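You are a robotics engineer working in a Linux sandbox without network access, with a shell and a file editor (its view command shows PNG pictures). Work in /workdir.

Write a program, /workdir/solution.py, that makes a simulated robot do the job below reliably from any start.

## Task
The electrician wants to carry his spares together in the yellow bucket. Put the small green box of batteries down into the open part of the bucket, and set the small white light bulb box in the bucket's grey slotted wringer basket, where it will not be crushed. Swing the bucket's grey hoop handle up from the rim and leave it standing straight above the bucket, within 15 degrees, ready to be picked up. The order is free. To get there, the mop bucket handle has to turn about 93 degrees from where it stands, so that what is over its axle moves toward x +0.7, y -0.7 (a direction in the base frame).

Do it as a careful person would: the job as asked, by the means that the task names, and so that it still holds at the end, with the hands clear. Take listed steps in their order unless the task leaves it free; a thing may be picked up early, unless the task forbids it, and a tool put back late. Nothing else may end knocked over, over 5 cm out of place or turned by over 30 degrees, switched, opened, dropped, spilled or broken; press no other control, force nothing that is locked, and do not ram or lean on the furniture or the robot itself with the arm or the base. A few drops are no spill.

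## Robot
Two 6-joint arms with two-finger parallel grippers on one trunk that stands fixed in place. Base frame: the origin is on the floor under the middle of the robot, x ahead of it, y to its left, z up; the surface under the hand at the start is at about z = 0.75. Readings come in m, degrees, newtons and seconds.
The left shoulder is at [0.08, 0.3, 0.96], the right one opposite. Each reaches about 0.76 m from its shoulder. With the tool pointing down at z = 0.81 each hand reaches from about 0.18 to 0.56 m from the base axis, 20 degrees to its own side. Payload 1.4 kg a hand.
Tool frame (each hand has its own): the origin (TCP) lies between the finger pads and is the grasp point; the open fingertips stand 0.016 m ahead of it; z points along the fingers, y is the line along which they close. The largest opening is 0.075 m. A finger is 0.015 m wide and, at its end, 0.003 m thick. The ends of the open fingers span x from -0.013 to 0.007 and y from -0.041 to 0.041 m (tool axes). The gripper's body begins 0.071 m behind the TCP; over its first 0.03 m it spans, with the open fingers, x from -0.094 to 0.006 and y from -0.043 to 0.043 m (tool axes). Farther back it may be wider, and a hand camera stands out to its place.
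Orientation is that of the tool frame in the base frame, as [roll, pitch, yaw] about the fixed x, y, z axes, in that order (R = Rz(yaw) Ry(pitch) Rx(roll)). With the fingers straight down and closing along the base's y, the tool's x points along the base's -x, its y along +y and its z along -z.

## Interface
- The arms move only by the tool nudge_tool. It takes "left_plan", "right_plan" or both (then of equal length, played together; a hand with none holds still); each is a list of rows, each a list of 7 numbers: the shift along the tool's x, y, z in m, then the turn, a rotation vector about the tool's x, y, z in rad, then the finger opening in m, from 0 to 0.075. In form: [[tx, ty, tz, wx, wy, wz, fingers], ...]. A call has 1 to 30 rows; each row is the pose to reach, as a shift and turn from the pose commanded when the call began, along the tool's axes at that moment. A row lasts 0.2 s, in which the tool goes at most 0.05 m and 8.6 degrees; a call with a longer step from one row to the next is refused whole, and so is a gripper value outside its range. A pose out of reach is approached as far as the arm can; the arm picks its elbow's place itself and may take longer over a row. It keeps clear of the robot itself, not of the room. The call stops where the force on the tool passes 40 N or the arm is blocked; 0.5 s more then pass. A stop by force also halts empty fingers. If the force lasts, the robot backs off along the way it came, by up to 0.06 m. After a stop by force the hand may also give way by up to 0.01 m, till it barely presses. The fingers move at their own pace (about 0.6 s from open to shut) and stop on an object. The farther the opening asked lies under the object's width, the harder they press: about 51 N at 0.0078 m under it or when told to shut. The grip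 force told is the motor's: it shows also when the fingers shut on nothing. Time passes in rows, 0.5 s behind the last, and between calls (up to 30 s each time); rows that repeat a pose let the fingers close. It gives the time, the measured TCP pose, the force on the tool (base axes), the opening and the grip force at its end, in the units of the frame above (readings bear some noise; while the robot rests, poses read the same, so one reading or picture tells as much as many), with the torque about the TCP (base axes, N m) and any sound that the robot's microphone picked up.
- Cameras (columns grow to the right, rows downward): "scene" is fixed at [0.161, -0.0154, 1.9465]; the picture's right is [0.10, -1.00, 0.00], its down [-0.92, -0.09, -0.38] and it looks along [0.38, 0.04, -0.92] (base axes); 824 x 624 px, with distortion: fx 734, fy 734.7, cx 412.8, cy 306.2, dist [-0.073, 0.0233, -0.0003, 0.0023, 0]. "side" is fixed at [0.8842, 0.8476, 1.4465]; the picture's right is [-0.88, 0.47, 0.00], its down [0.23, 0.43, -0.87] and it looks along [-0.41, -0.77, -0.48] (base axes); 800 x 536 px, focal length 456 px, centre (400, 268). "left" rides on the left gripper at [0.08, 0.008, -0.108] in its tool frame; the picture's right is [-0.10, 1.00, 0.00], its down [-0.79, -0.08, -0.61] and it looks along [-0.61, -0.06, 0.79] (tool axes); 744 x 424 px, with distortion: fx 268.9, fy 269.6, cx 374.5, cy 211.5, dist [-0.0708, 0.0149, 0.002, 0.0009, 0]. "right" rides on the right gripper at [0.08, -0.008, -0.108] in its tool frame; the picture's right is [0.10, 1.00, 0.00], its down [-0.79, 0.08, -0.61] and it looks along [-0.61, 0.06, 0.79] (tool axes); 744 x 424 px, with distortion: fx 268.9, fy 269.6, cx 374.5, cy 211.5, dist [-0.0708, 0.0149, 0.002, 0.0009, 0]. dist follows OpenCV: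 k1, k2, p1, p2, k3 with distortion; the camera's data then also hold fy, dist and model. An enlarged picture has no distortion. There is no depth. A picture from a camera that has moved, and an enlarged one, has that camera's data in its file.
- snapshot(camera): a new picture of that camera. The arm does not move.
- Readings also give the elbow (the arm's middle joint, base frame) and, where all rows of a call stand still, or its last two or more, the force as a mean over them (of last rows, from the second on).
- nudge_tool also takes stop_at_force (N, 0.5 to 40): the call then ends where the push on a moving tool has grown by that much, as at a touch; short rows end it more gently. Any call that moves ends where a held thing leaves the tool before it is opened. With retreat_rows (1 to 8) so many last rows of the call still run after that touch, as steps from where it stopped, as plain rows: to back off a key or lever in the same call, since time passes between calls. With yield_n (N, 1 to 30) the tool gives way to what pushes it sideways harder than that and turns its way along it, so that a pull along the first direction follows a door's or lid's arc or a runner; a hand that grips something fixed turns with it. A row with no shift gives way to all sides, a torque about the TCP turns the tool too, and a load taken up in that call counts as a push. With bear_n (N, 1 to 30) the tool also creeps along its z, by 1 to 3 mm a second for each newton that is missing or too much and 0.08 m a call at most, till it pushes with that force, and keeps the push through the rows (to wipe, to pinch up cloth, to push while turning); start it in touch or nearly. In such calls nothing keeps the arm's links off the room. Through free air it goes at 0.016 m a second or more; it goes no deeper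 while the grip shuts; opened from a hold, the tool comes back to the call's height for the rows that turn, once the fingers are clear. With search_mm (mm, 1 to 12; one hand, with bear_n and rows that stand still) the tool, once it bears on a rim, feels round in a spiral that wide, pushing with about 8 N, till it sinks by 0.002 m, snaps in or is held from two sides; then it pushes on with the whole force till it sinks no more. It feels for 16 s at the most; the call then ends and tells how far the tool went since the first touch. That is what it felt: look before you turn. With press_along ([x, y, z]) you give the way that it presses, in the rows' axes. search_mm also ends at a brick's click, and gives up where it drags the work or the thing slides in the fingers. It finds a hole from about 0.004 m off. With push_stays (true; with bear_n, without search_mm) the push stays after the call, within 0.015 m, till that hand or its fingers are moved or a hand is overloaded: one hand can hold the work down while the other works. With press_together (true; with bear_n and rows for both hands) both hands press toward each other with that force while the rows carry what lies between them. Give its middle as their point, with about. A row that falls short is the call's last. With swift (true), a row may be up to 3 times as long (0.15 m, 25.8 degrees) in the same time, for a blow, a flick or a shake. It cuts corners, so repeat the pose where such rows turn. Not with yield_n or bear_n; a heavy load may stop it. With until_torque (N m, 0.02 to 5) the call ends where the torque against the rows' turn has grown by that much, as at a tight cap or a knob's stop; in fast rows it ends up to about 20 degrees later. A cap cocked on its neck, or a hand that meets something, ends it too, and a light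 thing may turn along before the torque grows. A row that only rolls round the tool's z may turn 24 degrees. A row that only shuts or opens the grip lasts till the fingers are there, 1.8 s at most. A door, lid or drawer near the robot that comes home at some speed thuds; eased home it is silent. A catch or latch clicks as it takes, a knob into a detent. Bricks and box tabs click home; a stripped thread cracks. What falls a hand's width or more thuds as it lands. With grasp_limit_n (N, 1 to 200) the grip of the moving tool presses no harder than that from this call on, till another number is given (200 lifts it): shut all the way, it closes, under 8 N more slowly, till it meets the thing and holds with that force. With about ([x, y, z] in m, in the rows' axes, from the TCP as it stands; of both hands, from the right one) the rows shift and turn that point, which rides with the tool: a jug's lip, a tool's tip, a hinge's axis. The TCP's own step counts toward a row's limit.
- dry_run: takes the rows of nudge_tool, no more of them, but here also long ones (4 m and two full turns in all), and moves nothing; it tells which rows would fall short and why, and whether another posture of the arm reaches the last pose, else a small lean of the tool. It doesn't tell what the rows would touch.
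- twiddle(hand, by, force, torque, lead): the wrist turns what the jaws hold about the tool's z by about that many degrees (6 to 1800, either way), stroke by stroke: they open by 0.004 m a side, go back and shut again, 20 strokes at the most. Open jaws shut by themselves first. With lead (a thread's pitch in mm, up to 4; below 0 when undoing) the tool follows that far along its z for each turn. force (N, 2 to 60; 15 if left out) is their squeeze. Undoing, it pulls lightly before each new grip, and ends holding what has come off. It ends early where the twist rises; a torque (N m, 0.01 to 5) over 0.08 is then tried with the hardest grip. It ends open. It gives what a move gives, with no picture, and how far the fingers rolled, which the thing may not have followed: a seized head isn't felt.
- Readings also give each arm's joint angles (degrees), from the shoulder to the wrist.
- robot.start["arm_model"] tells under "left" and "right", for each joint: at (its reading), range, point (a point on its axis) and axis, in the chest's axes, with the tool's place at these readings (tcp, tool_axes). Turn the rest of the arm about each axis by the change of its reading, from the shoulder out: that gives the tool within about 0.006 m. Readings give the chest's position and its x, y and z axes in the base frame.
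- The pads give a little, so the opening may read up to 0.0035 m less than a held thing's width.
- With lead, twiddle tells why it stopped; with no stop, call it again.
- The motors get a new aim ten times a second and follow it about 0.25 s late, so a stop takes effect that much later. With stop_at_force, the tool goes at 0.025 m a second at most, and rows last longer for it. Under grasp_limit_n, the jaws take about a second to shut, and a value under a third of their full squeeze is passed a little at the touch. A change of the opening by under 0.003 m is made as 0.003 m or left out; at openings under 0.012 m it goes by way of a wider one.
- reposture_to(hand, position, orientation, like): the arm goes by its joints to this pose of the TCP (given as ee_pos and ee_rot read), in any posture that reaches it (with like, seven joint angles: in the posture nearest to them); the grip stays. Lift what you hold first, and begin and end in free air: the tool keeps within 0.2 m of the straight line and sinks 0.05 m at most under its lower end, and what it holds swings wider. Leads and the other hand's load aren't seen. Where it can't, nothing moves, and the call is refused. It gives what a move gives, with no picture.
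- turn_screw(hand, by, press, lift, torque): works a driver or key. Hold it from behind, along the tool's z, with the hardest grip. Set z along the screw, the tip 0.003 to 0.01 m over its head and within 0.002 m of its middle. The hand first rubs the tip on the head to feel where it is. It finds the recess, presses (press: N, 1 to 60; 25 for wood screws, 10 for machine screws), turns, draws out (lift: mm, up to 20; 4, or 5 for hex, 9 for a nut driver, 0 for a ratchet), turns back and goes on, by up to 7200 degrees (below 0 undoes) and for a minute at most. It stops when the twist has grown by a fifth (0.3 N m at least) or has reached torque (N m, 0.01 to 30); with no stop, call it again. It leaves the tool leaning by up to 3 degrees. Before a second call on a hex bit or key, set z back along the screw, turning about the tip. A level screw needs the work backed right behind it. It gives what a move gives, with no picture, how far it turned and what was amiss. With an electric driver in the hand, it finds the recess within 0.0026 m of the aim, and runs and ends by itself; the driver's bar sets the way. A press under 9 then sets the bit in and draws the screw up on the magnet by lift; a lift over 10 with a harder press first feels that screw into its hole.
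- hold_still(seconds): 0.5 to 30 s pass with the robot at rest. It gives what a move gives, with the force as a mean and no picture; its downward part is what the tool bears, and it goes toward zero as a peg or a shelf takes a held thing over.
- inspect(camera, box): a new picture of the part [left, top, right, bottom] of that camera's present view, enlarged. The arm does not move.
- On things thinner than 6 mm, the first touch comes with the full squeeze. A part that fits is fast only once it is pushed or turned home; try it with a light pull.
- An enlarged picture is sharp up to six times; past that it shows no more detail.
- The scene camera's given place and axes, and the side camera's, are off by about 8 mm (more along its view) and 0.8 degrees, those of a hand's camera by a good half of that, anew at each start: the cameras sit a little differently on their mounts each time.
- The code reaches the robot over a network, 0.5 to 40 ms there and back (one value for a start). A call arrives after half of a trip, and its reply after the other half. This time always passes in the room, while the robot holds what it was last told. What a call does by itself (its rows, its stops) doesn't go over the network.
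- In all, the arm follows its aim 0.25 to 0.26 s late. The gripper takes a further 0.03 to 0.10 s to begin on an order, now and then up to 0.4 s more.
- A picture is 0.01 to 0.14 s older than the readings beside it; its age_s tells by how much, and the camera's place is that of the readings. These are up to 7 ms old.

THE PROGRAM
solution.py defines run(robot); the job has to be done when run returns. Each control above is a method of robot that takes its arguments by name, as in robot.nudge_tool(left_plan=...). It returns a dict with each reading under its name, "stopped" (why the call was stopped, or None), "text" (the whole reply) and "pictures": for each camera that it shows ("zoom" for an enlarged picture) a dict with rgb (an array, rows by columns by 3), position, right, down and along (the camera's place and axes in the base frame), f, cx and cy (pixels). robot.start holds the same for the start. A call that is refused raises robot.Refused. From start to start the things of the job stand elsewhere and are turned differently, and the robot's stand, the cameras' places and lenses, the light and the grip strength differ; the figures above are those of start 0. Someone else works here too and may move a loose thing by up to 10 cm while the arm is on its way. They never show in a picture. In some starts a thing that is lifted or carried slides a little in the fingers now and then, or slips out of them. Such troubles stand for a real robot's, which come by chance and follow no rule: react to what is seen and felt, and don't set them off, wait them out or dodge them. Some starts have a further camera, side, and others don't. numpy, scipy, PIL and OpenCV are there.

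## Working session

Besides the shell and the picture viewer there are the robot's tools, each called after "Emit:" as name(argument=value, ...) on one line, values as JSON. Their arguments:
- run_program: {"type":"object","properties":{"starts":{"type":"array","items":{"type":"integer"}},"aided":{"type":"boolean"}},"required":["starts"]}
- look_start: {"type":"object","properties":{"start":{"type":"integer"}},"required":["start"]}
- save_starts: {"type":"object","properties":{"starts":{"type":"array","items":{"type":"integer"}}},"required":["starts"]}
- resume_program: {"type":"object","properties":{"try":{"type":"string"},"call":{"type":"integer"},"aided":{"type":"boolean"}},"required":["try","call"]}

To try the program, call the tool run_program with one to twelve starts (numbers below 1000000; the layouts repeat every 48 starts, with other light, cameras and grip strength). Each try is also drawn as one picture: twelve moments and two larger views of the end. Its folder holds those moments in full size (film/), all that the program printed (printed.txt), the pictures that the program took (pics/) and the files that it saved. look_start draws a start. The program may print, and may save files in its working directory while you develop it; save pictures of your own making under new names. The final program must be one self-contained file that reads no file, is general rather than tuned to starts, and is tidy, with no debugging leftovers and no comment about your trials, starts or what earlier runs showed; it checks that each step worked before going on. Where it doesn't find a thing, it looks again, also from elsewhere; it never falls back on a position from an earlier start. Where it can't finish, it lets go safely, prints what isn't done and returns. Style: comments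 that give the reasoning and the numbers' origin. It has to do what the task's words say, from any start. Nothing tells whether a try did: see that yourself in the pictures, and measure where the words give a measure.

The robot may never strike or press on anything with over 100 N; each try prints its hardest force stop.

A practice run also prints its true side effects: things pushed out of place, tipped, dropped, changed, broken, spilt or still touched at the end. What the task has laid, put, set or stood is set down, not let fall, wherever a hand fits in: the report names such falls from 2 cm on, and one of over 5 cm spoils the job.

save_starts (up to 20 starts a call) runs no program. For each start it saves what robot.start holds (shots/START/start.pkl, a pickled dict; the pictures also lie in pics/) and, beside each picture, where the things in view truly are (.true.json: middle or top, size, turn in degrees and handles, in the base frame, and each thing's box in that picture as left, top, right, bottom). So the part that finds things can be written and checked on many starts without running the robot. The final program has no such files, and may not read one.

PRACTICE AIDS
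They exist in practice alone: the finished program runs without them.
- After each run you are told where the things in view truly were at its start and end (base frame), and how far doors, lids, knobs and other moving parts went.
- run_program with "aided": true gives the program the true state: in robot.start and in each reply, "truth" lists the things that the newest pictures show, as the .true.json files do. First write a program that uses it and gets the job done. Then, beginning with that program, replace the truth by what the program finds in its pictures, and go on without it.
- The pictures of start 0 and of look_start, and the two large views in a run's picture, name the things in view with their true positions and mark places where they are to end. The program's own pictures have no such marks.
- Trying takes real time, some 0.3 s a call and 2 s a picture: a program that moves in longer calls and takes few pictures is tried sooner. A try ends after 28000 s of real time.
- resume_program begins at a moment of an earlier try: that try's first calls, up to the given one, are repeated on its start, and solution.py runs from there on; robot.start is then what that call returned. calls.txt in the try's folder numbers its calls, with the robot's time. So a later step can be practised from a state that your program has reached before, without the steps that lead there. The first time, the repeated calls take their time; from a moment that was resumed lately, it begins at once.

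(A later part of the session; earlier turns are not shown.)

```bash
cd /workdir/dev; cat src/f_plan.py; cat tail.py
```

```text
# ---------------------------------------------------------------- planning

OVER_ALL = 1.17  # at this height of the TCP, a box in the hand passes over the basket's rim, the highest thing about


def blend(count, fine):
    """The matrix that interpolates count rows to a path with fine steps from each to the next."""
    at = np.linspace(0, count - 1, (count - 1) * fine + 1)
    return (1 - np.abs(at[:, None] - np.arange(count))).clip(0)


def optimised(guess, cost, fine=1, stiffness=0.0):
    """The rows of joints near guess for which the cost along their path, and its length, are least.

    cost gives one value for each pose of the path, whatever the other poses are.
    """
    scale = np.array([1.0, 1.5, 3, 3, 2, 4])  # degrees that move the hand about alike
    probes = np.vstack([np.zeros(6), 0.01 * np.diag(scale)])[:, None]
    between = blend(len(guess), fine)

    def value_and_slope(flat):
        x = flat.reshape(-1, 6)
        values = cost(between @ x * scale + probes) / fine
        strides = np.diff(x, axis=0)
        pull = np.diff(np.pad(strides, ((1, 1), (0, 0))), axis=0)
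        slope = between.T @ (values[1:] - values[0]).T / 0.01 - 2 * stiffness * pull
        return values[0].sum() + stiffness * (strides ** 2).sum(), slope.ravel()

    # Ten degrees of the elbow's range and four of the others' stay free for sag and friction.
    low, high = (LOW + [4, 4, 10, 4, 4, 4]) / scale, (HIGH - 4) / scale
    start = np.clip(guess / scale, low, high)
    bounds = np.stack([np.maximum(start - 9, low).ravel(), np.minimum(start + 9, high).ravel()], 1)
    found = minimize(value_and_slope, start.ravel(), jac=True, method="L-BFGS-B", bounds=bounds, options={"maxiter": 80})
    return found.x.reshape(-1, 6) * scale


def least(lengths):
    """The minimum, rounded off over a millimetre so that it has a slope everywhere."""
    lowest = lengths.min(-1)
    return lowest - 0.001 * np.log(np.exp((lowest[..., None] - lengths) / 0.001).sum(-1))


class Berth:
    """A place in the bucket's frame for the middle of a box's lower end, on a floor.

    The box may be off by give (x, y) and lean by lean degrees at little cost. The fingers open by slack to let go.
    """

    def __init__(self, spot, give, lean, slack, inside):
        self.spot, self.give, self.lean, self.slack, self.inside = np.array(spot), give, lean, slack, inside


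# The middle of the basket's floor.
IN_BASKET = Berth((BASKET, 0, BASKET_FLOOR), give=(0.01, 0.01), lean=0, slack=0.016, inside=False)
# The middle of the open part, as near as the hand gets. The battery box comes down on its end, and from
# a lean of 37 degrees on it would topple.
IN_OPEN_PART = Berth((0.09, 0, BUCKET_FLOOR), give=(0.01, 0.025), lean=24, slack=0.007, inside=True)


def descent(arm, berth, guess):
    """A path of joints near the tool poses guess that lowers the arm's box to a berth, and its least clearance.

    Arm and box keep as far from the bucket as they can.
    """
    side, scene, load = arm.side, arm.scene, arm.box.surface(arm.load)
    hand, into = np.vstack([hand_points(side, arm.width + berth.slack), load]), inverse(scene.bucket)
    heights = np.linspace(1.07, berth.spot[2], 5 * len(guess) - 4)
    upward = (guess[-1] @ arm.load)[2, :3]
    k = np.abs(upward).argmax()

    def cost(q):
        points = apply(into, body(q, side, hand))
        gap, lowest = least(bucket_gap(points, scene.hoop, berth.inside)), least(points[..., -len(load):, 2])
        total = ((0.03 - gap).clip(0) / 0.008) ** 3 + ((lowest - heights) / 0.004) ** 2
        end = into @ forward(q[..., -1, :], side) @ arm.load
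        foot = end[..., :2, 3] - np.sign(upward[k]) * arm.box.size[k] / 2 * end[..., :2, k]
        askew = (np.linalg.norm(end[..., :2, k], axis=-1) - np.sin(np.radians(berth.lean))).clip(0)
        total[..., -1] += 5 * ((((foot - berth.spot[:2]) / berth.give) ** 2).sum(-1) + (askew / 0.07) ** 2)
        return total

    path = optimised(nearest(scene.bucket @ guess, side), cost, fine=5, stiffness=0.1)
    points = apply(into, body(blend(len(path), 10) @ path, side, hand))
    return path, bucket_gap(points, scene.hoop, berth.inside).min()


def nearest(tools, side):
    """The joints that come nearest to each of the tool poses, with 0.1 m of the hand's axes counted in."""
    return optimised(np.array([joints_for(tool, side) for tool in tools]),
                     lambda q: (((forward(q, side) - tools)[..., :3, :] * [10, 10, 10, 100]) ** 2).sum((-1, -2)))


def above(q, side):
    """Joints that hold the tool high over its place at q, drawn in and leaned no more than its reach asks."""
    tool = forward(q, side)
    out = turn("z", heading(tool[:3, 3] - shoulder(side)))
    options = []
    for back, lean in product((0.02, 0.06, 0.1, 0.14, 0.18), range(0, 61, 10)):
        place = shift(*tool[:2, 3], OVER_ALL) @ out @ shift(x=-back) @ turn("y", -lean) @ inverse(out)
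        raised = joints_for(place @ pose(rotation=tool[:3, :3]), side)
        options.append((100 * back + lean / 3 + 5 * max(0, 10 - leeway(raised)), raised))
    return cheapest(options)


def clear(q, side, hand, scene, gap):
    """Whether the arm keeps off the table and the robot, and by gap off the bucket, at all the rows of joints q."""
    points = body(q, side, hand)
    return (points[..., 2].min() > TABLE + 0.005 and own_gap(points, side).min() > 0.012
            and bucket_gap(apply(inverse(scene.bucket), points), scene.hoop).min() > gap)


def drawn_back(tool, up, back):
    return shift(z=up) @ tool @ shift(z=-back)


def first_feasible(options, side, scene, opening, gap=0.012):
    """Of the options (cost, tool poses), the cheapest poses that the arm reaches and that are clear; or None."""
    hand = hand_points(side, opening)
    for _, tools in sorted(options, key=lambda option: option[0]):
        q = np.array([joints_for(tool, side) for tool in tools])
        if leeway(q).min() > 5 and clear(q, side, hand, scene, gap):
            return tools
    return None


def view_of_box(at, side, scene):
    """A tool pose from which the hand's camera sees a box at pose at, beyond the fingertips; or None."""
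    middle = at[:3, 3]
    options = [(abs(aside) + abs(tilt - 45) + 300 * far,
                [pointing(middle, heading(middle - shoulder(side)) + aside, tilt) @ shift(z=-far)])
               for aside, tilt, far in product((0, -20, 20, -40, 40), range(5, 66, 10), (0.15, 0.25, 0.35, 0.45))]
    return (first_feasible(options, side, scene, OPEN, gap=0.03) or [None])[0]


def view_of_bucket(side, scene, aside, roll):
    """A tool pose from which the hand's camera looks into the bucket from about 0.35 m; or None."""
    middle = apply(scene.bucket, (0, 0, 1.0))
    options = [(tilt, [pointing(middle, heading(middle - shoulder(side)) + aside, tilt, roll) @ shift(0.017, 0, -0.238)])
               for tilt in range(40, 71, 5)]
    return (first_feasible(options, side, scene, OPEN) or [None])[0]


def grasp_of_box(box, at, side, scene, gap=0.012, firm=True):
    """Tool poses (before, around) to take a box at pose at by its near upper end; or None.

    The fingers square up a box that they take a little askew. If the hold need not be firm enough to carry
    it, they may come in as far askew as their opening lets them, and catch just the end's farther corner.
    """
    upright = np.abs(at[2, :3]).argmax()
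    radial = heading(at[:3, 3] - shoulder(side))
    holds, most = (box.holds, 15) if firm else ([*box.holds, (0.005, 0.018), (0.005, 0.004)], 48)
    options = []
    for (across, along), sign in product(permutations({0, 1, 2} - {upright}), (1, -1)):
        way, width = heading(sign * at[:3, along]), box.size[across]
        end = standing((*at[:2, 3], way)) @ shift(-box.size[along] / 2, 0, at[2, 3] + box.size[upright] / 2)
        for (rank, (inset, depth)), skew in product(enumerate(holds), range(-most, most + 1, 3)):
            # The fingertips stand 0.018 m beyond the TCP: they pass that corner by bite, and enclose span of the box.
            sin, cos = np.sin(np.radians(abs(skew))), np.cos(np.radians(skew))
            bite = inset + 0.018 - width / 2 * sin
            span, aside = (width + bite * sin) / cos, abs(wrap(way + skew - radial))
            if bite < 0.008 or span > OPEN - 0.007 or aside > 100:
                continue
            place = apply(end @ turn("z", skew), (inset, np.sign(skew) * (width * cos - span) / 2, -depth))
            for tilt in box.tilts:
                tool = pointing(place, way + skew, tilt)
                cost = abs(tilt - box.tilt) / 8 + (skew / 10) ** 2 + 2 * rank + aside / 30
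                # Close to the shoulder there is no room behind the hand, so it comes from above.
                options += [(cost, [drawn_back(tool, 0.015, 0.07), tool]), (cost + 0.3, [drawn_back(tool, 0.06, 0.01), tool])]
    return first_feasible(options, side, scene, OPEN, gap)


def twist_of_box(box, at, side, scene):
    """Tool poses that catch a box at pose at and turn it on the spot, its length toward the shoulder; or None."""
    grasp = grasp_of_box(box, at, side, scene, firm=False)
    if grasp is None:
        return None
    middle = pose(at[:3, 3])
    aside = wrap(heading(grasp[1][:3, 2]) - heading(at[:3, 3] - shoulder(side)))
    # The box may stay askew in the fingers, so the hand goes on beyond the line of reach if it can.
    options = [(-beyond, [*grasp, *(middle @ turn("z", np.linspace(0, -aside - beyond * np.sign(aside), 6)[1:])
                                    @ inverse(middle) @ grasp[1])]) for beyond in (12, 6, 0, -6)]
    return first_feasible(options, side, scene, OPEN)


def squared_up(at, tool):
    """The pose in the tool frame of a box that stood at pose at, once the shutting fingers have squared it up."""
    load = inverse(tool) @ at
    across = load[:3, np.abs(load[1, :3]).argmax()]
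    load = nudged(np.r_[0, 0, 0, np.cross(across * np.sign(across[1]), (0, 1, 0))]) @ load
    load[1, 3] = 0
    return load


def standing_on_table(box, load, spot, side, scene):
    """The tool pose that stands a box, held at pose load, level on the table at spot, as the hand took it."""
    # Of the box's axes in the plane of the fingers, the one that points most nearly up with the tool at its usual tilt.
    up = pointing((0, 0, 0), 0, box.tilt)[2, :3] @ load[:3, :3]
    upright = np.abs(up).argmax()
    x, _, z = load[:3, upright] * np.sign(up[upright])
    tilt, radial = np.degrees(np.arctan2(-x, -z)), heading(spot - shoulder(side))
    options = []
    for aside, flatter in product((-10, -5, 0), range(-20, 21, 2)):
        tool = pointing((0, 0, 0), radial + side * aside, tilt + flatter)
        points = box.surface(tool @ load)
        tool = shift(*(spot[:2] - (tool @ load)[:2, 3]), TABLE - points[:, 2].min()) @ tool
        options.append((abs(flatter) + aside / 10, [tool]))
    return (first_feasible(options, side, scene, OPEN) or cheapest(options))[0]


def turning_push(box, at, side, scene):
    """Tool poses for shut fingers that turn a crosswise box at pose at with its length toward the shoulder; or None.

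    The fingertip pushes toward the bucket, where there is table for certain: on the box's end, 35 degrees off
    its normal. A box that stands on its four corners then turns about a point 0.068 m from its middle.
    """
    upright = np.abs(at[2, :3]).argmax()
    across, along = sorted({0, 1, 2} - {upright}, key=lambda k: box.size[k])
    radial = heading(at[:3, 3] - shoulder(side))
    sense = np.sign(wrap(radial - heading(scene.bucket[:3, 3] - shoulder(side))))
    askew = wrap(heading(at[:3, along]) - radial + 90 * sense, 180) - 90 * sense
    if abs(abs(askew) - 90) > 45:
        return None
    frame, pivot = standing((*at[:2, 3], radial + askew)), shift(0.039, 0.056 * sense)
    # The fingertip reaches 5 mm beyond this point, which makes up for an error in the box's place.
    touch = np.array([-box.size[along] / 2, -sense * (box.size[across] / 2 - 0.016), at[2, 3] + 0.002])
    turns = turn("z", sense * np.linspace(0, 35, 5))
    tips = [apply(frame, touch + [-0.016, 0, 0]), *apply(frame @ pivot @ turns @ inverse(pivot), touch[None])[:, 0]]
    options = []
    # Rolled on its side, the hand can lie flat and reach far, and it pushes with the fingers' straight edge.
    for tilt, aside in product(range(40, 81, 5), (0, 7, 14, 21)):
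        tools = [pointing(tip, radial - sense * aside, tilt, -90 * sense) @ shift(-0.006, 0, -0.016) for tip in tips]
        options.append((abs(tilt - 60) / 2 - aside, [drawn_back(tools[0], 0.03, 0.04), *tools]))
    return first_feasible(options, side, scene, 0.0)


# The way down the open part, for the left arm and a bucket turned to it: the TCP in the bucket's frame, and
# azimuth, tilt and roll of the tool. It was found by maximising the clearance between the models above: the
# gripper's plate passes between basket and wall, then the hand turns in under the basket. It is refined in each run.
WAY_DOWN = np.array([pointing(row[:3], *row[3:]) for row in (
    (0.121, -0.005, 1.138, 222, 41, -47), (0.124, -0.003, 1.115, 222, 37, -48), (0.122, 0.000, 1.090, 220, 33, -50),
    (0.115, 0.004, 1.066, 216, 29, -54), (0.107, 0.009, 1.041, 211, 26, -60), (0.100, 0.016, 1.015, 204, 23, -67),
    (0.078, 0.036, 0.990, 190, 22, -79), (0.073, 0.046, 0.963, 173, 23, -96), (0.058, 0.049, 0.933, 160, 27, -113),
    (0.048, 0.057, 0.904, 144, 27, -152), (0.041, 0.059, 0.873, 138, 25, -167), (0.037, 0.055, 0.848, 137, 23, -170),
    (0.038, 0.040, 0.830, 145, 18, -161))])
OVER_LIP = (0.03, 0.025)  # so far up and back from a pinch of the lip, the fingertips are 0.02 m clear of it
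PIVOT = -0.037  # x in the bucket's frame of the point about which it turns when it is dragged sideways by its open end


def working_place(place):
    """The place to which the bucket is swung so that the left arm can reach down its open part.

    That way is widest with the bucket's x 140 degrees from the line of reach, and at most 0.575 m away.
    """
    pivot, middle = apply(standing(place), (PIVOT, 0, 0))[:2], place[:2]
    for _ in range(4):
        yaw = heading(middle - shoulder(1)[:2]) + 140
        ahead = turn("z", yaw)[:2, 0]
        far = np.linalg.norm(pivot - PIVOT * ahead - shoulder(1)[:2])
        middle = pivot + (np.clip(1.2 * (far - 0.575), 0, 0.05) - PIVOT) * ahead
    return np.r_[middle, place[2] + wrap(yaw - place[2])]


def turned_to_left_arm(place):
    """Whether the way down the open part is still about 6 mm wide with the bucket at this place."""
    reach = place[:2] - shoulder(1)[:2]
    return abs(wrap(place[2] - heading(reach) - 141)) < 7 and np.linalg.norm(reach) < 0.625


def at_place(place, goal, distance, angle):
    return np.linalg.norm((place - goal)[:2]) < distance and abs(wrap(place[2] - goal[2])) < angle


def swing_route(start, goal):
    """Poses of the bucket from one place to another. It slides mostly while it is turned out, with room ahead."""
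    first, last = (apply(standing(place), (PIVOT, 0, 0)) for place in (start, goal))
    turned = goal[2] - start[2]
    return np.array([pose(first + (last - first) * (t ** 3 if turned > 0 else 1 - (1 - t) ** 3))
                     @ turn("z", start[2] + t * turned) @ shift(x=-PIVOT) for t in np.linspace(0, 1, 9)])


def lip_pinch(route, side, hoop):
    """The tool pose in the bucket's frame that pinches the lip of the open end all along a route; or None."""
    options = []
    for normal, tilt in product(range(0, 41, 3), range(50, 79, 3)):
        # The fingers lie along the lip where it faces that way, and reach 0.012 m down its sides.
        a, b = LIP[:2] - 0.0035
        t = np.arctan(b / a * np.tan(np.radians(normal)))
        pinch = pointing((a * np.cos(t), b * np.sin(t), LIP[2] + 0.002), normal - 90, tilt)
        tools = np.concatenate([route @ pinch, drawn_back(route[[0, -1]] @ pinch, *OVER_LIP)])
        free = leeway(np.array([joints_for(tool, side) for tool in tools])).min()
        if free > 2 and bucket_gap(apply(pinch, hand_points(side, None)), hoop).min() > 0.008:
            options.append((3 * max(0, 12 - free) + abs(normal - 15) / 5 + abs(tilt - 60) / 2, pinch))
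    return cheapest(options)


def along_hoop(scene, side, first, last, radius, opening=0.0):
    """Tool poses that lead the lower fingertip round the hoop's axle, at radius, from one angle to another.

    The fingers lie over and under the hoop's top, and point at the axle as far as the arm's reach lets them.
    """
    angles = np.linspace(first, last, int(abs(first - last) / 8) + 2)
    tops = [apply(hoop_frame(angle), (0, radius, 0)) for angle in angles]
    options = [(steepest, [scene.bucket @ pointing(top, -90, np.clip(angle, steepest, 88), -90) @ shift(0, -opening / 2, -0.016)
                           for top, angle in zip(tops, angles)]) for steepest in range(60, 89, 4)]
    return cheapest((cost + 5 * max(0, 12 - min(leeway(joints_for(tool, side)) for tool in tools)), tools)
                    for cost, tools in options)


# ================================================================ practice only: logging
import faulthandler, sys, time, pickle, functools
faulthandler.dump_traceback_later(LIMIT, exit=True, file=sys.__stderr__)
np.set_printoptions(suppress=True, linewidth=250, precision=4)
_L = dict(t=0.0, n=0, depth=0, truth={}, log=[], job=None, share=0, t0=time.time())
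def _p(*a): print('%6.1f #%-3d' % (_L['t'], _L['n']) + ' ' * _L['depth'], *a, flush=True)
def _truth(r):
    for x in r.get('truth') or []:
        if not ('top' in x and x['name'] == 'mop bucket'): _L['truth'][x['name']] = x
class _Proxy:
    def __init__(s, robot): s.r, s.start, s.Refused = robot, robot.start, robot.Refused; _truth(robot.start)
    def __getattr__(s, name):
        def call(**k):
            r = getattr(s.r, name)(**k); _L['n'] += 1; _L['t'] = r.get('t', _L['t']); _L['truth'] = _L['truth'] if name == 'nudge_tool' else {}; _truth(r); _L['last'] = r
            j = _L['job']
            _L['log'].append(dict(n=_L['n'], name=name, args=k, reply={a: b for a, b in r.items() if a != 'pictures'}, pics={a: {c: d for c, d in b.items() if c != 'rgb'} for a, b in (r.get('pictures') or {}).items()},
                             mean=j and j.scene.mean.copy(), cov=j and j.scene.cov.copy(), hoop=j and j.scene.hoop, arms=j and {a.name: dict(read=a.read, aim=a.aim, lead=a.lead, width=a.width, mount=a.mount, load=a.load, box=a.box and a.box.name) for a in j.arms}))
            extra = [l for l in r.get('text', '').split('\n') if l and not l.startswith(('t:', 'left_', 'right_', 'chest', 'truth', 'left joints', 'right joints'))] if name == 'nudge_tool' else []
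            if extra: _p('   !!', ' | '.join(extra)[:300])
            return r
        return call
def _at(at): return None if at is None else '%s yaw %.1f up %s' % (at[:3, 3], heading(at[:3, 0]), at[2, :3].round(2))
def _tb(box):
    t = _L['truth'].get(box.name); return t and (t['centre'], t['yaw'], t['tilt'])
def _wrap(cls, name, before=None, after=None):
    f = getattr(cls, name)
    @functools.wraps(f)
    def g(*a, **k):
        if before: _p(name, before(*a, **k)); _L['depth'] += 1
        try: r = f(*a, **k)
        finally:
            if before: _L['depth'] -= 1
        if after: _p(name, after(r, *a, **k))
        return r
    setattr(cls, name, g)
def _err(arm, T):
    r = _L['last']; return '%s err %s %.1fdeg sag %s q %s F %s w %.4f' % (arm.name[0], ((arm.tool - T)[:3, 3] * 1e3).round(1), apart(arm.tool, T)[1], ((forward(arm.aim, arm.side) - forward(arm.read, arm.side))[:3, 3] * 1e3).round(), arm.joints.round(), r.get(arm.name + '_wrist_force'), arm.width) + ' f %s' % arm.force.round(1)
_fit = fit
def fit(*a, **k):
    r = _fit(*a, **k); _L['share'] = r[0]; return r
_descent, _hoop_angle = descent, hoop_angle
def descent(*a):
    r = _descent(*a); A = a[0]; _p('descent clearance %.4f' % r[1], 'end', _at(inverse(A.scene.bucket) @ forward(r[0][-1], A.side) @ A.load)); return r
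def hoop_angle(*a):
    r = _hoop_angle(*a); _p('HOOP seen', r, 'true', (_L['truth'].get('mop bucket handle') or {}).get('now')); return r
for _n in 'calibrate find_bucket pick put_back line_up_battery lower stow_bulb stow_battery swing_back raise_hoop lift_hoop'.split(): _wrap(Job, _n, lambda *a, **k: '')
_wrap(Job, 'swing', lambda s, goal, good: '%s -> %s' % (s.scene['bucket'], goal))
_wrap(Job, 'drag', lambda s, pinch, goal: _at(pinch))
_wrap(Job, 'handle', lambda s, b, a, at: b.name, lambda r, s, b, a, at: '%s load %s' % (r, _at(a.load) if r else ''))
_wrap(Job, 'enlarged', None, lambda r, s, b, p, at: '%d: %s true %s' % (len(at), [(round(float(l), 2), x[:3, 3].round(3).tolist()) for l, x in sorted(r, key=lambda i: -i[0])[:3]], _tb(b)))
_wrap(Box, 'close_up', None, lambda r, s, p, c, b, *a: '%s like %.2f believed %s like %.2f true %s' % (_at(r), -1 if r is None else s.likeness(p, (inverse(c) @ r)[None], 2.0)[0], b[:3, 3], s.likeness(p, (inverse(c) @ b)[None], 2.0)[0], _tb(s)))
_wrap(Job, 'push_hoop', lambda s, a, b: (a, b))
_wrap(Job, 'attempt', lambda s, w, *a: w, lambda r, s, w, *a: '%s %s cpu %.0f' % (w, r, time.process_time()))
_wrap(Box, 'in_hand', None, lambda r, s, p, m, b: 'step %s like %.2f true %s' % (step_of(r @ inverse(b)), s.likeness(p, (inverse(m) @ r)[None], 2.0)[0], _tb(s)))
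def _tk():
    t = _L['truth'].get('mop bucket'); return t and (t['centre'][:2], wrap(t['yaw'] + 180), t['tilt'], (_L['truth'].get('mop bucket handle') or {}).get('now'))
_wrap(Scene, 'measure_bucket', None, lambda r, s, p: '%s %.2f %s true %s L %s R %s' % (r, _L['share'], s['bucket'], _tk(), s['left'].round(1), s['right'].round(1)))
_wrap(Arm, 'follow', None, lambda r, s, path, *a, **k: _err(s, forward(path[-1], s.side)))
_wrap(Arm, 'relax', None, lambda r, s, *a: _err(s, forward(s.aim + s.scene[s.name], s.side)))
_wrap(Arm, 'grip', None, lambda r, s, *a: '%s %s w %.4f' % (a, r, s.width))
_wrap(Arm, 'open', None, lambda r, s, w: '%.3f' % w)
_init, _run = Job.__init__, run
def _i(s, robot): _init(s, robot); _L['job'] = s
Job.__init__ = _i
def run(robot):
    try: _run(_Proxy(robot))
    finally:
        pickle.dump(_L['log'], open('log.pkl', 'wb')); print('real time %.0f s, cpu %.0f s' % (time.time() - _L['t0'], time.process_time())); faulthandler.cancel_dump_traceback_later()
```

```bash
cd /workdir/dev; cat src/c_models.py src/d_boxes.py
```

```text
# ---------------------------------------------------------------- the bucket
# Its frame has x toward the open part and y toward the side where the hoop lies; its heights are
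# the base frame's. Its measures come from fitting this model to pictures taken from all round.

LIP = np.array([0.1853, 0.1358, 1.0122])  # half length, half width and height of the lip's middle
HOOP = np.array([0.1959, 0.1437, 0.996])  # half length and radius of the hoop's middle line, height of its axle
HOOP_SECTION = (0.008, 0.0035)  # half its width and half its thickness
HOOP_AT_REST = 93.0  # degrees from upright toward +y, as the task gives it
BASKET = -0.065  # x of the basket's axis
BASKET_FLOOR, BUCKET_FLOOR = 0.907, 0.754


def hoop_frame(angle):
    """The hoop's frame in the bucket's: x along the axle, y to the hoop's top."""
    return shift(z=HOOP[2]) @ turn("x", 90 - angle)


def section(a, b, z, w, h, c=0.0015):
    """A ring's profile round (a, b, z): a rectangle of half sizes w and h whose corners are cut by c."""
    corners = ((w, c - h), (w, h - c), (w - c, h), (c - w, h), (-w, h - c), (-w, c - h), (c - w, -h), (w - c, -h))
    return [(a + i, b + i, z + j) for i, j in corners + corners[:1]]


def hoop_faces():
    return swept(section(*HOOP[:2], 0, *HOOP_SECTION), arc=180, n=40)


def bucket_shape(hoop):
    foot, top = (0.1573, 0.1153, TABLE), (0.1746, 0.1333, 1.01)
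    wall = swept(np.vstack([np.linspace((0, 0, TABLE), foot, 4)[:-1], np.linspace(foot, top, 12), LIP]))
    lip = swept(section(*LIP, 0.0033, 0.0058), n=72)
    cone = np.linspace((0.0632, 0.0632, BASKET_FLOOR), (0.1046, 0.1046, 1.035), 7)
    basket = swept(np.vstack([(0, 0, BASKET_FLOOR), cone]), BASKET, n=40)
    rim = swept(section(0.1079, 0.1079, 1.0393, 0.004, 0.0028), BASKET)
    clips = [cuboid((x0, y0, 1.0173), (x1, y1, 1.0383), 3) for x0, y0, x1, y1 in (
        (-0.0892, 0.108, -0.0408, 0.1317), (-0.0892, -0.1317, -0.0408, -0.108), (-0.1932, -0.0242, -0.174, 0.0242))]
    return Shape([(wall, YELLOW), (lip, YELLOW), (basket, GREY), (rim, GREY),
                  (np.concatenate(sum(clips, [])), GREY), (apply(hoop_frame(hoop), hoop_faces()), BAND)])


def grey(colour):
    r, _, b = np.moveaxis(np.log(colour + 6), -1, 0)
    return ramp(r - b, 0.35, 0.2) * ramp(b, 3.6, 4.0)


def hoop_angle(picture, view):
    """The angle at which the hoop of a bucket at pose view before the camera shows as a grey band between edges."""
    band = Shape([(hoop_faces(), BAND)])
    t = np.radians(np.arange(15, 166, 3))
    middle = np.stack([HOOP[0] * np.cos(t), HOOP[1] * np.sin(t), 0 * t], 1)

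    def merit(angle):
        at = view @ hoop_frame(angle)
        points, normal, _ = band.outline(picture, at)
        far = picture.plain.distance(picture.project(apply(at, points)), normal)
        tint = grey(sample(picture.colour, picture.project(apply(at, middle)))).mean()
        return (1 / (1 + (far / 2) ** 2)).sum() / (len(far) + 20) * (0.5 + tint)

    return max(np.arange(-HOOP_AT_REST, HOOP_AT_REST + 1, 1.5), key=merit)


def bucket_guess(picture, camera):
    """A rough place of the bucket in a picture from above: where its lip and basket explain the colours."""
    t = np.radians(np.arange(0, 360, 10))
    ring = lambda a, b, z, centre=0.0: np.stack([centre + a * np.cos(t), b * np.sin(t), z + 0 * t], 1)
    open_part = np.array([(u, v, 1.01) for u in (0.08, 0.11, 0.14) for v in (-0.06, -0.03, 0, 0.03, 0.06)])
    wanted = [(open_part, 1.0), (ring(0.183, 0.133, 1.015)[np.cos(t) > 0], 1.0),
              (ring(0.1, 0.1, 1.04, BASKET), -1.0), (ring(0.06, 0.06, 1.04, BASKET), -0.5), (ring(0.2, 0.15, 1.0), -0.3)]
    points = np.vstack([p for p, _ in wanted])
    weights = np.concatenate([np.full(len(p), w / len(p)) for p, w in wanted])
    yellow = cv2.GaussianBlur(ramp(yellowness(picture.colour), 0.15, 0.22), (0, 0), 2)
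    basket = cv2.GaussianBlur(grey(picture.colour), (0, 0), 2)
    grid = np.mgrid[0.2:0.9:0.015, -0.5:0.5:0.015].reshape(2, -1).T
    found = []
    for yaw in range(0, 360, 10):
        world = apply(turn("z", yaw), points) + np.insert(grid, 2, 0, 1)[:, None]
        uv = picture.project(apply(inverse(camera), world))
        merit = sample(yellow, uv) @ weights + sample(basket, uv) @ (-weights * (weights < -0.01))
        found.append((merit.max(), np.r_[grid[merit.argmax()], yaw]))
    return max(found, key=lambda item: item[0])[1]


def beyond_oval(x, y, a, b):
    """About how far (x, y) lies outside the oval of half axes a and b."""
    size = np.hypot(x / a, y / b) + 1e-9
    return (size - 1) * size / (np.hypot(x / a ** 2, y / b ** 2) + 1e-9)


def beyond_corner(a, b):
    """The signed distance from a corner, given the distances a and b beyond its two faces."""
    return np.hypot(a.clip(0), b.clip(0)) + np.minimum(np.maximum(a, b), 0)


def bucket_gap(points, hoop, inside=False):
    """How far points in the bucket's frame are from its wall, basket and hoop.

    With inside, all but the open part and the air above counts as solid.
    """
    x, y, z = np.moveaxis(points, -1, 0)
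    rise = z.clip(TABLE, 1.018) - TABLE
    wall = beyond_oval(x, y, 0.1543 + 0.0664 * rise, 0.1123 + 0.0692 * rise)  # from its inner face
    cone = np.hypot(x - BASKET, y) - np.interp(z, (BASKET_FLOOR, 1.025, 1.04), (0.065, 0.103, 0.112))
    if inside:
        return np.minimum(beyond_corner(-wall, z - 1.018), beyond_corner(cone, np.maximum(z - 1.042, 0.903 - z)))
    thick = np.interp(z, (0.99, 1.005), (0.004, 0.014))
    _, out, across = np.moveaxis(apply(inverse(hoop_frame(hoop)), points), -1, 0)
    band = np.maximum(np.abs(beyond_oval(x, out, *HOOP[:2])) - HOOP_SECTION[0], -out)
    return np.minimum.reduce([beyond_corner(np.maximum(-wall, wall - thick), z - 1.018),
                              beyond_corner(np.maximum(cone, -cone - 0.007), np.maximum(z - 1.042, 0.903 - z)),
                              beyond_corner(band, np.abs(across) - HOOP_SECTION[1])])


# ---------------------------------------------------------------- the two boxes

def green(colour):
    r, g, b = np.moveaxis(np.log(colour + 6), -1, 0)
    return ramp(g - r, -0.02, 0.1) * ramp(g - b, 0.15, 0.3)


def blue(colour):
    r, _, b = np.moveaxis(np.log(colour + 6), -1, 0)
    return ramp(b - r, 0.0, 0.25)


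def pale(colour):
    """White card, also in the warm shade: brighter than the floor and less brown than the table."""
    r, _, b = np.moveaxis(np.log(colour + 6), -1, 0)
    return ramp(b, 3.3, 3.9) * ramp(r - b, 0.6, 0.25) * ramp(r - b, -0.2, 0.0)


class Box:
    """A carton: a cuboid round its own middle, with a main colour and perhaps a blue band under its top.

    It is taken with the tool leaning by one of tilts, best by tilt, and held with force N. Each of the
    holds, best first, tells how far the TCP is from the box's near end and from its top.
    """

    def __init__(self, name, size, colour, band, weight, force, tilt, tilts, holds):
        self.name, self.size, self.colour, self.band = name, np.array(size), colour, band
        self.weight, self.force, self.tilt, self.tilts, self.holds = weight, force, tilt, tilts, holds
        # The ways it may rest, with their odds: it may have fallen over, but more likely it stands.
        rests = [(1.0, np.eye(4)), (0.85, turn("x", 90))] + [(0.85, turn("y", -90))] * (not band)
        self.rests = [(odds, shift(z=np.abs(rest[2, :3]) @ self.size / 2) @ rest) for odds, rest in rests]
        self.normals = np.vstack([np.eye(3), -np.eye(3)])
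        sides = [(i, j) for i in range(6) for j in range(i) if (i - j) % 3]
        steps = np.linspace(-0.82, 0.82, 8)[:, None]
        # Points along the twelve edges, with the two sides that meet there.
        self.sides = np.repeat(sides, 8, 0)
        along = np.cross(self.normals[self.sides[:, 0]], self.normals[self.sides[:, 1]])
        self.along, self.points = along, (self.normals[self.sides].sum(1) + along * np.tile(steps, (12, 1))) * self.size / 2
        # Nine spots on each side, and three on the band of each upright side.
        grid = np.array([(a, b) for a in (-0.6, 0, 0.6) for b in (-0.6, 0, 0.6)])
        self.spots = np.vstack([np.insert(grid, k % 3, self.normals[k].sum(), 1) for k in range(6)]) * self.size / 2
        self.spot_side = np.arange(6).repeat(9)
        self.on_band = (self.spot_side % 3 != 2) & (self.spots[:, 2] > 0.01) & band
        self.spots[self.on_band, 2] = self.size[2] / 2 - 0.005

    def seen(self, picture, views):
        """For many poses: how squarely each side is seen, and the edge points' pixels, normals and weights."""
        turned, middle = views[:, :3, :3].transpose(0, 2, 1), views[:, None, :3, 3]
        facing = -(self.normals @ turned * unit(self.normals * self.size / 2 @ turned + middle)).sum(2)
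        uv, ahead = (picture.project((self.points + d * self.along) @ turned + middle) for d in (0, 0.004))
        normal = unit(ahead - uv)[..., ::-1] * [1, -1]
        length = np.linalg.norm(ahead - uv, axis=2) * np.abs(self.along @ self.size)
        pair = facing[:, self.sides]
        # An edge between two visible sides shows only by shading, so it counts less than the outline.
        weight = length * (pair.max(2) > 0) * np.where(pair.min(2) > 0, 0.4, 1.0)
        return facing, uv, normal, weight

    def outline(self, picture, view):
        _, uv, normal, weight = (a[0] for a in self.seen(picture, view[None]))
        keep = (weight > 0.15 * weight.max()) & picture.shows(uv)
        return self.points[keep], normal[keep], np.zeros(keep.sum(), bool)

    def likeness(self, picture, views, blur):
        """From 0 to 1, how well the picture shows the box at each of the poses."""
        facing, uv, normal, weight = self.seen(picture, views)
        shown = picture.shows(uv)
        weight = weight / weight.sum(1, keepdims=True).clip(1e-9)
        near = lambda at: 1 / (1 + (picture.plain.distance(at, normal) / blur) ** 2)
        # Print and slots have edges everywhere: an edge counts less when there are more just outside it.
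        outward = normal * np.sign((normal * (uv - uv.mean(1, keepdims=True))).sum(2, keepdims=True))
        outside = uv + (2.5 * blur + 2) * outward
        edges = (weight * np.where(shown, near(uv) * (1 - 0.5 * near(outside)), 0.35)).sum(1)
        spots = picture.project(self.spots @ views[:, :3, :3].transpose(0, 2, 1) + views[:, None, :3, 3])
        colours, area = sample(picture.colour, spots), facing[:, self.spot_side].clip(0) * picture.shows(spots)
        inside = (self.colour(colours) * area * ~self.on_band).sum(1) / ((area * ~self.on_band).sum(1) + 0.5)
        around = (weight * self.colour(sample(picture.colour, outside))).sum(1)
        band = (blue(colours) * area * self.on_band).sum(1) / ((area * self.on_band).sum(1) + 0.5)
        return edges * (0.3 + 0.7 * ramp(inside, 0, 0.6)) * (1 - 0.4 * around) * (1 + 0.3 * band)

    def candidates(self, picture, camera, near, radius, floor=TABLE):
        """The likeliest poses of the box on a floor within radius of the point near, as (likeness, pose)."""
        found = []
        for odds, rest in self.rests:
            found += [(odds * likeness, at)
                      for likeness, at in self.resting(picture, camera, near, radius, shift(z=floor) @ rest)]
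            if found and max(likeness for likeness, _ in found) > SURE:
                break
        return sorted(found, key=lambda item: -item[0])

    def resting(self, picture, camera, near, radius, rest):
        """The likeliest poses that come from the pose rest by sliding and turning: from a grid, then refined."""
        base, rng = inverse(camera), np.random.default_rng(0)

        def poses(places):
            out = turn("z", places[:, 2])
            out[:, :2, 3] = places[:, :2]
            return out @ rest

        grid = near[:2] + np.mgrid[-radius:radius:0.008, -radius:radius:0.008].reshape(2, -1).T
        middles = apply(base, np.insert(grid, 2, rest[2, 3], 1))
        uv = picture.project(middles)
        tint = cv2.blur(self.colour(picture.colour), (7, 7))
        keep = picture.shows(uv) & (middles[:, 2] > 0.05) & (np.linalg.norm(grid - near[:2], axis=1) < radius)
        keep &= sample(tint, uv) > 0.15
        if not keep.any():
            return []
        pixel = np.median(np.linalg.norm(middles[keep], axis=1)) / picture.focal[0]
        period = 180 if not self.band else 90 if rest[2, 2] > 0.5 else 360
        places = np.array([(x, y, yaw) for x, y in grid[keep] for yaw in range(0, period, 15)])
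        merit = np.concatenate([self.likeness(picture, base @ poses(part), max(2, 0.004 / pixel))
                                for part in np.array_split(places, len(places) // 2000 + 1)])
        found = []
        for _ in range(8):
            if merit.max() <= 0:
                break
            best = places[merit.argmax()]
            alike = np.abs(wrap(places[:, 2] - best[2], period)) < 40
            merit[alike & (np.linalg.norm(places[:, :2] - best[:2], axis=1) < 0.02)] = 0
            for scatter in (1.0, 0.5, 0.2):
                trials = np.vstack([best, best + scatter * rng.normal(size=(150, 3)) * [0.004, 0.004, 6]])
                likeness = self.likeness(picture, base @ poses(trials), max(1.2, 0.002 / pixel))
                best = trials[likeness.argmax()]
            found.append((likeness.max(), standing(best) @ rest))
        return found

    def close_up(self, picture, camera, believed, floor=TABLE):
        """The box's pose in a hand's picture, at or near the believed one, or None.

        Its height is left free, since the camera's is a little off.
        """
        spread = np.diag([0.006, 0.006, 0.004, 0.01, 0.01, 0.08]) ** 2

        def fitted(at):
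            place, rest = pose(at[:3, 3]), pose(rotation=at[:3, :3])
            _, step, _ = fit(self, picture, lambda x: inverse(camera) @ place @ nudged(x) @ rest, np.zeros(6), spread)
            at = place @ nudged(step) @ rest
            return self.likeness(picture, (inverse(camera) @ at)[None], 2.0)[0], at

        fits = [fitted(believed)]
        if fits[0][0] < SURE:  # someone may have moved it by 0.1 m
            fits += [fitted(at) for _, at in self.candidates(picture, camera, believed[:3, 3], 0.12, floor)[:3]]
        return cheapest((-likeness, at) for likeness, at in fits if likeness > LIKE)

    def in_hand(self, picture, mount, believed):
        """The held box's pose in the tool frame: between the pads it may have slid, and turned a little."""
        spread = np.diag([0.005, 0.001, 0.005, 0.015, 0.035, 0.015]) ** 2
        _, step, _ = fit(self, picture, lambda x: inverse(mount) @ nudged(x) @ believed, np.zeros(6), spread, 3)
        poses = np.array([believed, nudged(step) @ believed])
        before, after = self.likeness(picture, inverse(mount) @ poses, 2.0)
        return poses[int(after > max(before, LIKE))]

    def settled(self, at):
        """The pose to which the box falls back, on its lower end, when it is let go at a leaning pose."""
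        k = np.abs(at[2, :3]).argmax()
        axis = at[:3, k] * np.sign(at[2, k])
        righted = Rotation.align_vectors([UP], [axis])[0].as_matrix()
        return pose(at[:3, 3] + (UP - axis) * self.size[k] / 2, righted @ at[:3, :3])

    def surface(self, at, margin=0.0):
        return apply(at, block(-self.size / 2 - margin, self.size / 2 + margin, 0.03))


LIKE, SURE = 0.42, 0.65  # the boxes reach a likeness of 0.45 to 0.8, other things seldom 0.4 and never 0.55
# The battery box is taken flat and near its end, so that it is reached far out and hangs steeply under the hand in the
# bucket. Flatter than 66 degrees, the hand's camera would meet the table. Its weight is what the arm's sag shows.
BATTERY = Box("battery box", (0.08, 0.04, 0.06), green, band=False, weight=3.5, force=20, tilt=60, tilts=range(50, 71, 2),
              holds=((0.012, 0.026), (0.012, 0.018), (0.018, 0.018), (0.014, 0.010)))
# The bulb box is light and must not be crushed. At this tilt the arm can stand it upright in the basket.
BULB = Box("bulb box", (0.05, 0.05, 0.1), pale, band=True, weight=0.4, force=10, tilt=36, tilts=range(0, 67, 4),
           holds=((0.018, 0.018), (0.018, 0.010), (0.010, 0.012)))
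```

```bash
cd /workdir/dev; cat dry.py; cat cover.py; cat lib.py ed.py; cat hoopexp.py
```

```text
# offline check of the job's logic against an ideal robot with ideal perception
import sys,faulthandler,lib
from lib import *
class Refused(Exception): pass
class R:
    Refused=Refused
    def __init__(s,k,move=None):
        s.start,tr=load(k); s.st={a:b for a,b in s.start.items() if a not in('pictures','arm_model')}; s.st.update(stopped=None,text=''); s.rows=s.calls=s.pics=0
        s.B=np.r_[tr['mop bucket']['centre'][:2],45.]; s.B0=s.B.copy(); s.hoop=93; s.cmd={h:tool(s.st,h) for h in('left','right')}
        s.box={b:pose(tr[b.name]['centre'])@turn('z',tr[b.name]['yaw']) for b in (BATTERY,BULB)}; s.held={'left':None,'right':None}; s.notes={}; s.tag=''
        F=standing(s.B); s.obst={n:(apply(F,(u,v,0))[:2],r,z) for n,u,v,r,z in (('flask',-.204,-.107,.042,.978),('cup',.55,.13,.036,.845),('bottle',.55,-.1,.035,.96),('mug',-.303,-.364,.06,.842))}
        rng=np.random.default_rng(k); s.f=Arm.FRICTION*rng.uniform(.9,1.3,6); s.q={h:joints_for(s.cmd[h],sg) for h,sg in(('left',1),('right',-1))}
    def note(s,k,v):
        k=s.tag+':'+k; s.notes[k]=min(s.notes.get(k,9),v)
    def nudge_tool(s,grasp_limit_n=None,**kw):
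        s.calls+=1
        for h,sg in(('left',1),('right',-1)):
            if h+'_plan' not in kw: continue
            rows=kw[h+'_plan']; assert 1<=len(rows)<=30; T0=last=s.cmd[h]
            for r in rows:
                T=T0@nudged(np.array(r[:6])); d,a=apart(T,last); last=T; s.rows+=1; assert d<.0501 and a<8.61,(d,a); assert 0<=r[6]<=.075
                q=joints_for(T,sg); assert apart(forward(q,sg),T)[0]<1e-4
                C=T; H=s.held[h]; pl=forward(np.vstack([q,q+np.degrees(1e-4)*np.eye(6)]),sg)[:,2,3]; q=q-Arm.SOFTNESS*(pl[1:]-pl[0])/1e-4*(.2+(H[0].weight if H and H[0] in s.box and s.box[H[0]][2,3]>.778 and H[0].surface(s.box[H[0]])[:,2].min()>.7545 else 0)); q=s.q[h]=np.clip(s.q[h],q-s.f,q+s.f); T=forward(q,sg)
                if leeway(q)<2: s.note('leeway',leeway(q)/1e3)
                w=r[6]; H=s.held[h]
                if w>0: s.held[h]=H=None
                elif H is None and grasp_limit_n:
                    for b,at in s.box.items():
                        if apart(at,T)[0]<.05: H=(b,squared_up(at,T),b.size[1])
                    loc=apply(inverse(standing(s.B)),T[:3,3])
                    if H is None: H=('lip',inverse(T)@standing(s.B),.014) if grasp_limit_n>100 else ('hoop',None,.008)
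                    s.held[h]=H
                if H:
                    w=H[2]
                    if H[0]=='lip': F=T@H[1]@shift(z=1.01); s.B=np.r_[F[:2,3],heading(F[:3,0])]
                    elif H[0]=='hoop':
                        loc=apply(inverse(standing(s.B))@T,(0,0,.008)); s.hoop=np.degrees(np.arctan2(loc[1],loc[2]-.996))
                    else: s.box[H[0]]=T@H[1]
                if s.tag=='raise_hoop' and not H and abs(w-FORK)<1e-6:
                    loc=apply(inverse(standing(s.B))@T,(0,w/2,.016)); s.hoop=min(s.hoop+5*(s.hoop>50),np.degrees(np.arctan2(loc[1],loc[2]-.996))-1.4)
                if own_gap(body(q,sg,hand_points(sg,w)),sg).min()<.008: s.note('self',own_gap(body(q,sg,hand_points(sg,w)),sg).min())
                pts=[hand_points(sg,None if s.tag in('swing','raise_hoop') else w)]+([H[0].surface(H[1])] if H and H[0] in s.box else [])
                P=body(q,sg,np.vstack(pts)); g=bucket_gap(apply(inverse(standing(s.B)),P),s.hoop).min()
                if g<.01: s.note('bucket',g)
                for n,(c,rad,z) in s.obst.items():
                    g=beyond_corner(np.linalg.norm(P[:,:2]-c,axis=1)-rad,P[:,2]-z).min()
                    if g<.02: s.note(n,g)
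                g=body(q,sg,hand_points(sg,w))[:,2].min()-.75
                if g<.004: s.note('table',g)
                for b,at in s.box.items():
                    if not(H and H[0] is b) and s.tag not in('handle','lower','put_back'):
                        g=(np.abs(apply(inverse(at),P))-b.size/2).max(1).min()
                        if g<.012: s.note(b.name,g)
            s.cmd[h]=C; s.st=dict(s.st); s.st[h+'_ee_pos']=list(T[:3,3]); s.st[h+'_ee_rot']=list(Rotation.from_matrix(T[:3,:3]).as_euler('xyz',degrees=True)); s.st[h+'_grip_width']=w
        return s.st
class P:
    fixed=True
    def camera(s,x): return np.eye(4)
    def hide(s,p): pass
def cnt(*a): r.pics+=1; return P()
lib.calibrated_mount=lambda p,s:told_mount(s); lib.Picture=lambda *a,**k:P(); Arm.look=cnt; Job.overview=cnt
lib.bucket_guess=lambda p,c:r.B.copy(); lib.hoop_angle=lambda p,v:r.hoop
def mb(s,p): s.mean[18:]=r.B; return True
Scene.measure_bucket=mb; Scene.hide_bucket=lambda s,p:p
Box.candidates=lambda s,*a:[(.8,r.box[s])]; Box.close_up=lambda s,*a:r.box[s]; Job.enlarged=lambda s,b,p,at:[(.8,r.box[b])]
_open=Arm.open
def op(s,w):
    _open(s,w)
    if w==0:
        at=r.box[BATTERY]; radial=heading(at[:3,3]-shoulder(1)); ask=wrap(heading(at[:3,0])-radial+10,180)-10; sense=-np.sign(ask); F=standing((*at[:2,3],radial+ask)); Pv=shift(.009,.02*sense)
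        r.box[BATTERY]=F@Pv@turn('z',sense*np.clip(abs(ask),15,40))@inverse(Pv)@shift(z=.78); r.log.append('push')
Arm.open=op
_d=lib.descent
def de(*a):
    p,c=_d(*a); A=a[0]; at=A.box.settled(inverse(A.scene.bucket)@forward(p[-1],A.side)@A.load); r.log.append('clr %.0f uv %.0f %.0f lean %.0f'%(c*1e3,*at[:2,3]*1e3,np.degrees(np.arccos(np.abs((forward(p[-1],A.side)@A.load)[2,:3]).max())))+(' ld %.0f %.0f'%(tuple(.04-np.abs(inverse(A.load)[[0,2],3])-[0,.01]) and tuple(1e3*(np.array([.04,.03])-np.abs(inverse(A.load)[[0,2],3])))) if A.side==1 else '')); return p,c
lib.descent=de
def tagged(n):
    f=getattr(Job,n)
    def g(*a,**k):
        old,r.tag=r.tag,n
        if n in('put_back','swing'): r.log.append(n)
        try: return f(*a,**k)
        finally: r.tag=old
    setattr(Job,n,g)
for n in 'calibrate find_bucket find_box handle put_back lower swing raise_hoop park'.split(): tagged(n)
def one(k,prep=None):
    global r
    faulthandler.dump_traceback_later(100,exit=True); r=R(k); r.log=[]
    if prep: prep(r)
    lib.print=lambda *a:r.log.append(' '.join(a)[:90] if not a[0].startswith('Done') else 'OK'); run(r)
    print(k,r.log,'t %.0f'%(r.rows*.2+r.calls*.5),'calls',r.calls,'pics',r.pics,{k:round(v*1e3) for k,v in r.notes.items()},flush=True); faulthandler.cancel_dump_traceback_later()
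if __name__=='__main__':
    for k in eval(sys.argv[1]): one(k)
from lib import *
import collections
def way(at,sc):
    for n,f in (('G',grasp_of_box),('T',twist_of_box),('P',turning_push)):
        t=f(BATTERY,at,1,sc)
        if t is not None:
            if n=='T': n+='%d'%abs(wrap(heading(t[1][:3,2])-heading(at[:3,0]),180))
            return n
    return 'X'
for dr in (0,.012,.025):
    out=[]; t0=time.time()
    for k in range(48):
        st,tr=load(k); sc=Scene(); sc.mean[18:]=np.r_[tr['mop bucket']['centre'][:2],45.]; sc.mean[18]+=dr
        at=shift(dr)@pose(tr['battery box']['centre'])@turn('z',tr['battery box']['yaw']); w=way(at,sc)
        if w!='G': out.append('%d:%s'%(k,w))
    print(dr,' '.join(out),'%.1fs'%((time.time()-t0)/48))
import glob,pickle,time
import numpy as np
exec(''.join(open(f).read() for f in sorted(glob.glob('/workdir/dev/src/*.py'))))
from common import load,tile,save,gam
np.set_printoptions(suppress=True,linewidth=220,precision=4)
def tool(r,h): return pose(r[h+'_ee_pos'],Rotation.from_euler('xyz',r[h+'_ee_rot'],degrees=True).as_matrix())
def shot(run,tag):
    a,r=pickle.load(open(f'/workdir/runs/{run}/shot_{tag}.pkl','rb')); k,c=list(r['pictures'].items())[0]; return a,k,c,r
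def overlay(pic,shape,view,box=None,scale=2,im=None):
    P,n,y=shape.outline(pic,view); uv=pic.project(apply(view,P)); off=offsets(pic,uv,n,y,4)
    if box is None: box=[0,0,pic.size[1],pic.size[0]]
    box=[max(0,int(b)) for b in box]
    if im is None: im=cv2.resize(gam(pic.colour.clip(0,255),.65)[box[1]:box[3],box[0]:box[2]],None,fx=scale,fy=scale,interpolation=cv2.INTER_CUBIC)
    for q,o in zip((uv-box[:2]+.5)*scale-.5,off):
        cv2.circle(im,(int(round(q[0])),int(round(q[1]))),2 if scale>=2 else 1,(0,255,0) if abs(o)<1.5 else (255,0,255) if o>50 else (255,0,0) if o>0 else (0,0,255),-1)
    return im
def sub(f,a,b):
    s=open('/workdir/dev/src/'+f).read(); assert s.count(a)==1,(f,a,s.count(a)); open('/workdir/dev/src/'+f,'w').write(s.replace(a,b))
def between(f,a,z,b):
    "replace from a up to (not including) z; z=None: to the end"
    s=open('/workdir/dev/src/'+f).read(); assert s.count(a)==1,(f,a,s.count(a)); i=s.index(a); j=len(s) if z is None else s.index(z,i+1); open('/workdir/dev/src/'+f,'w').write(s[:i]+b+s[j:])
def _push(self, first, last):
    arm, scene = self.left, self.scene
    for goal in (35, 24, 16, 10, 3):
        arm.line(*along_hoop(scene, arm.side, first, goal, HOOP[1] - 0.003, FORK), pace=0.008, free=False)
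        r = self.robot.snapshot(camera='scene'); _p('EXP pushed', goal, _tk(), _err(arm, along_hoop(scene, arm.side, goal, goal, HOOP[1] - 0.003, FORK)[0]))
        if goal == 3: break
        first = goal + 4
        arm.line(*along_hoop(scene, arm.side, goal, first, HOOP[1] - 0.003, FORK), pace=0.008, free=False)
        r = self.robot.snapshot(camera='scene'); _p('EXP back', first, _tk())
Job.push_hoop = _push
```

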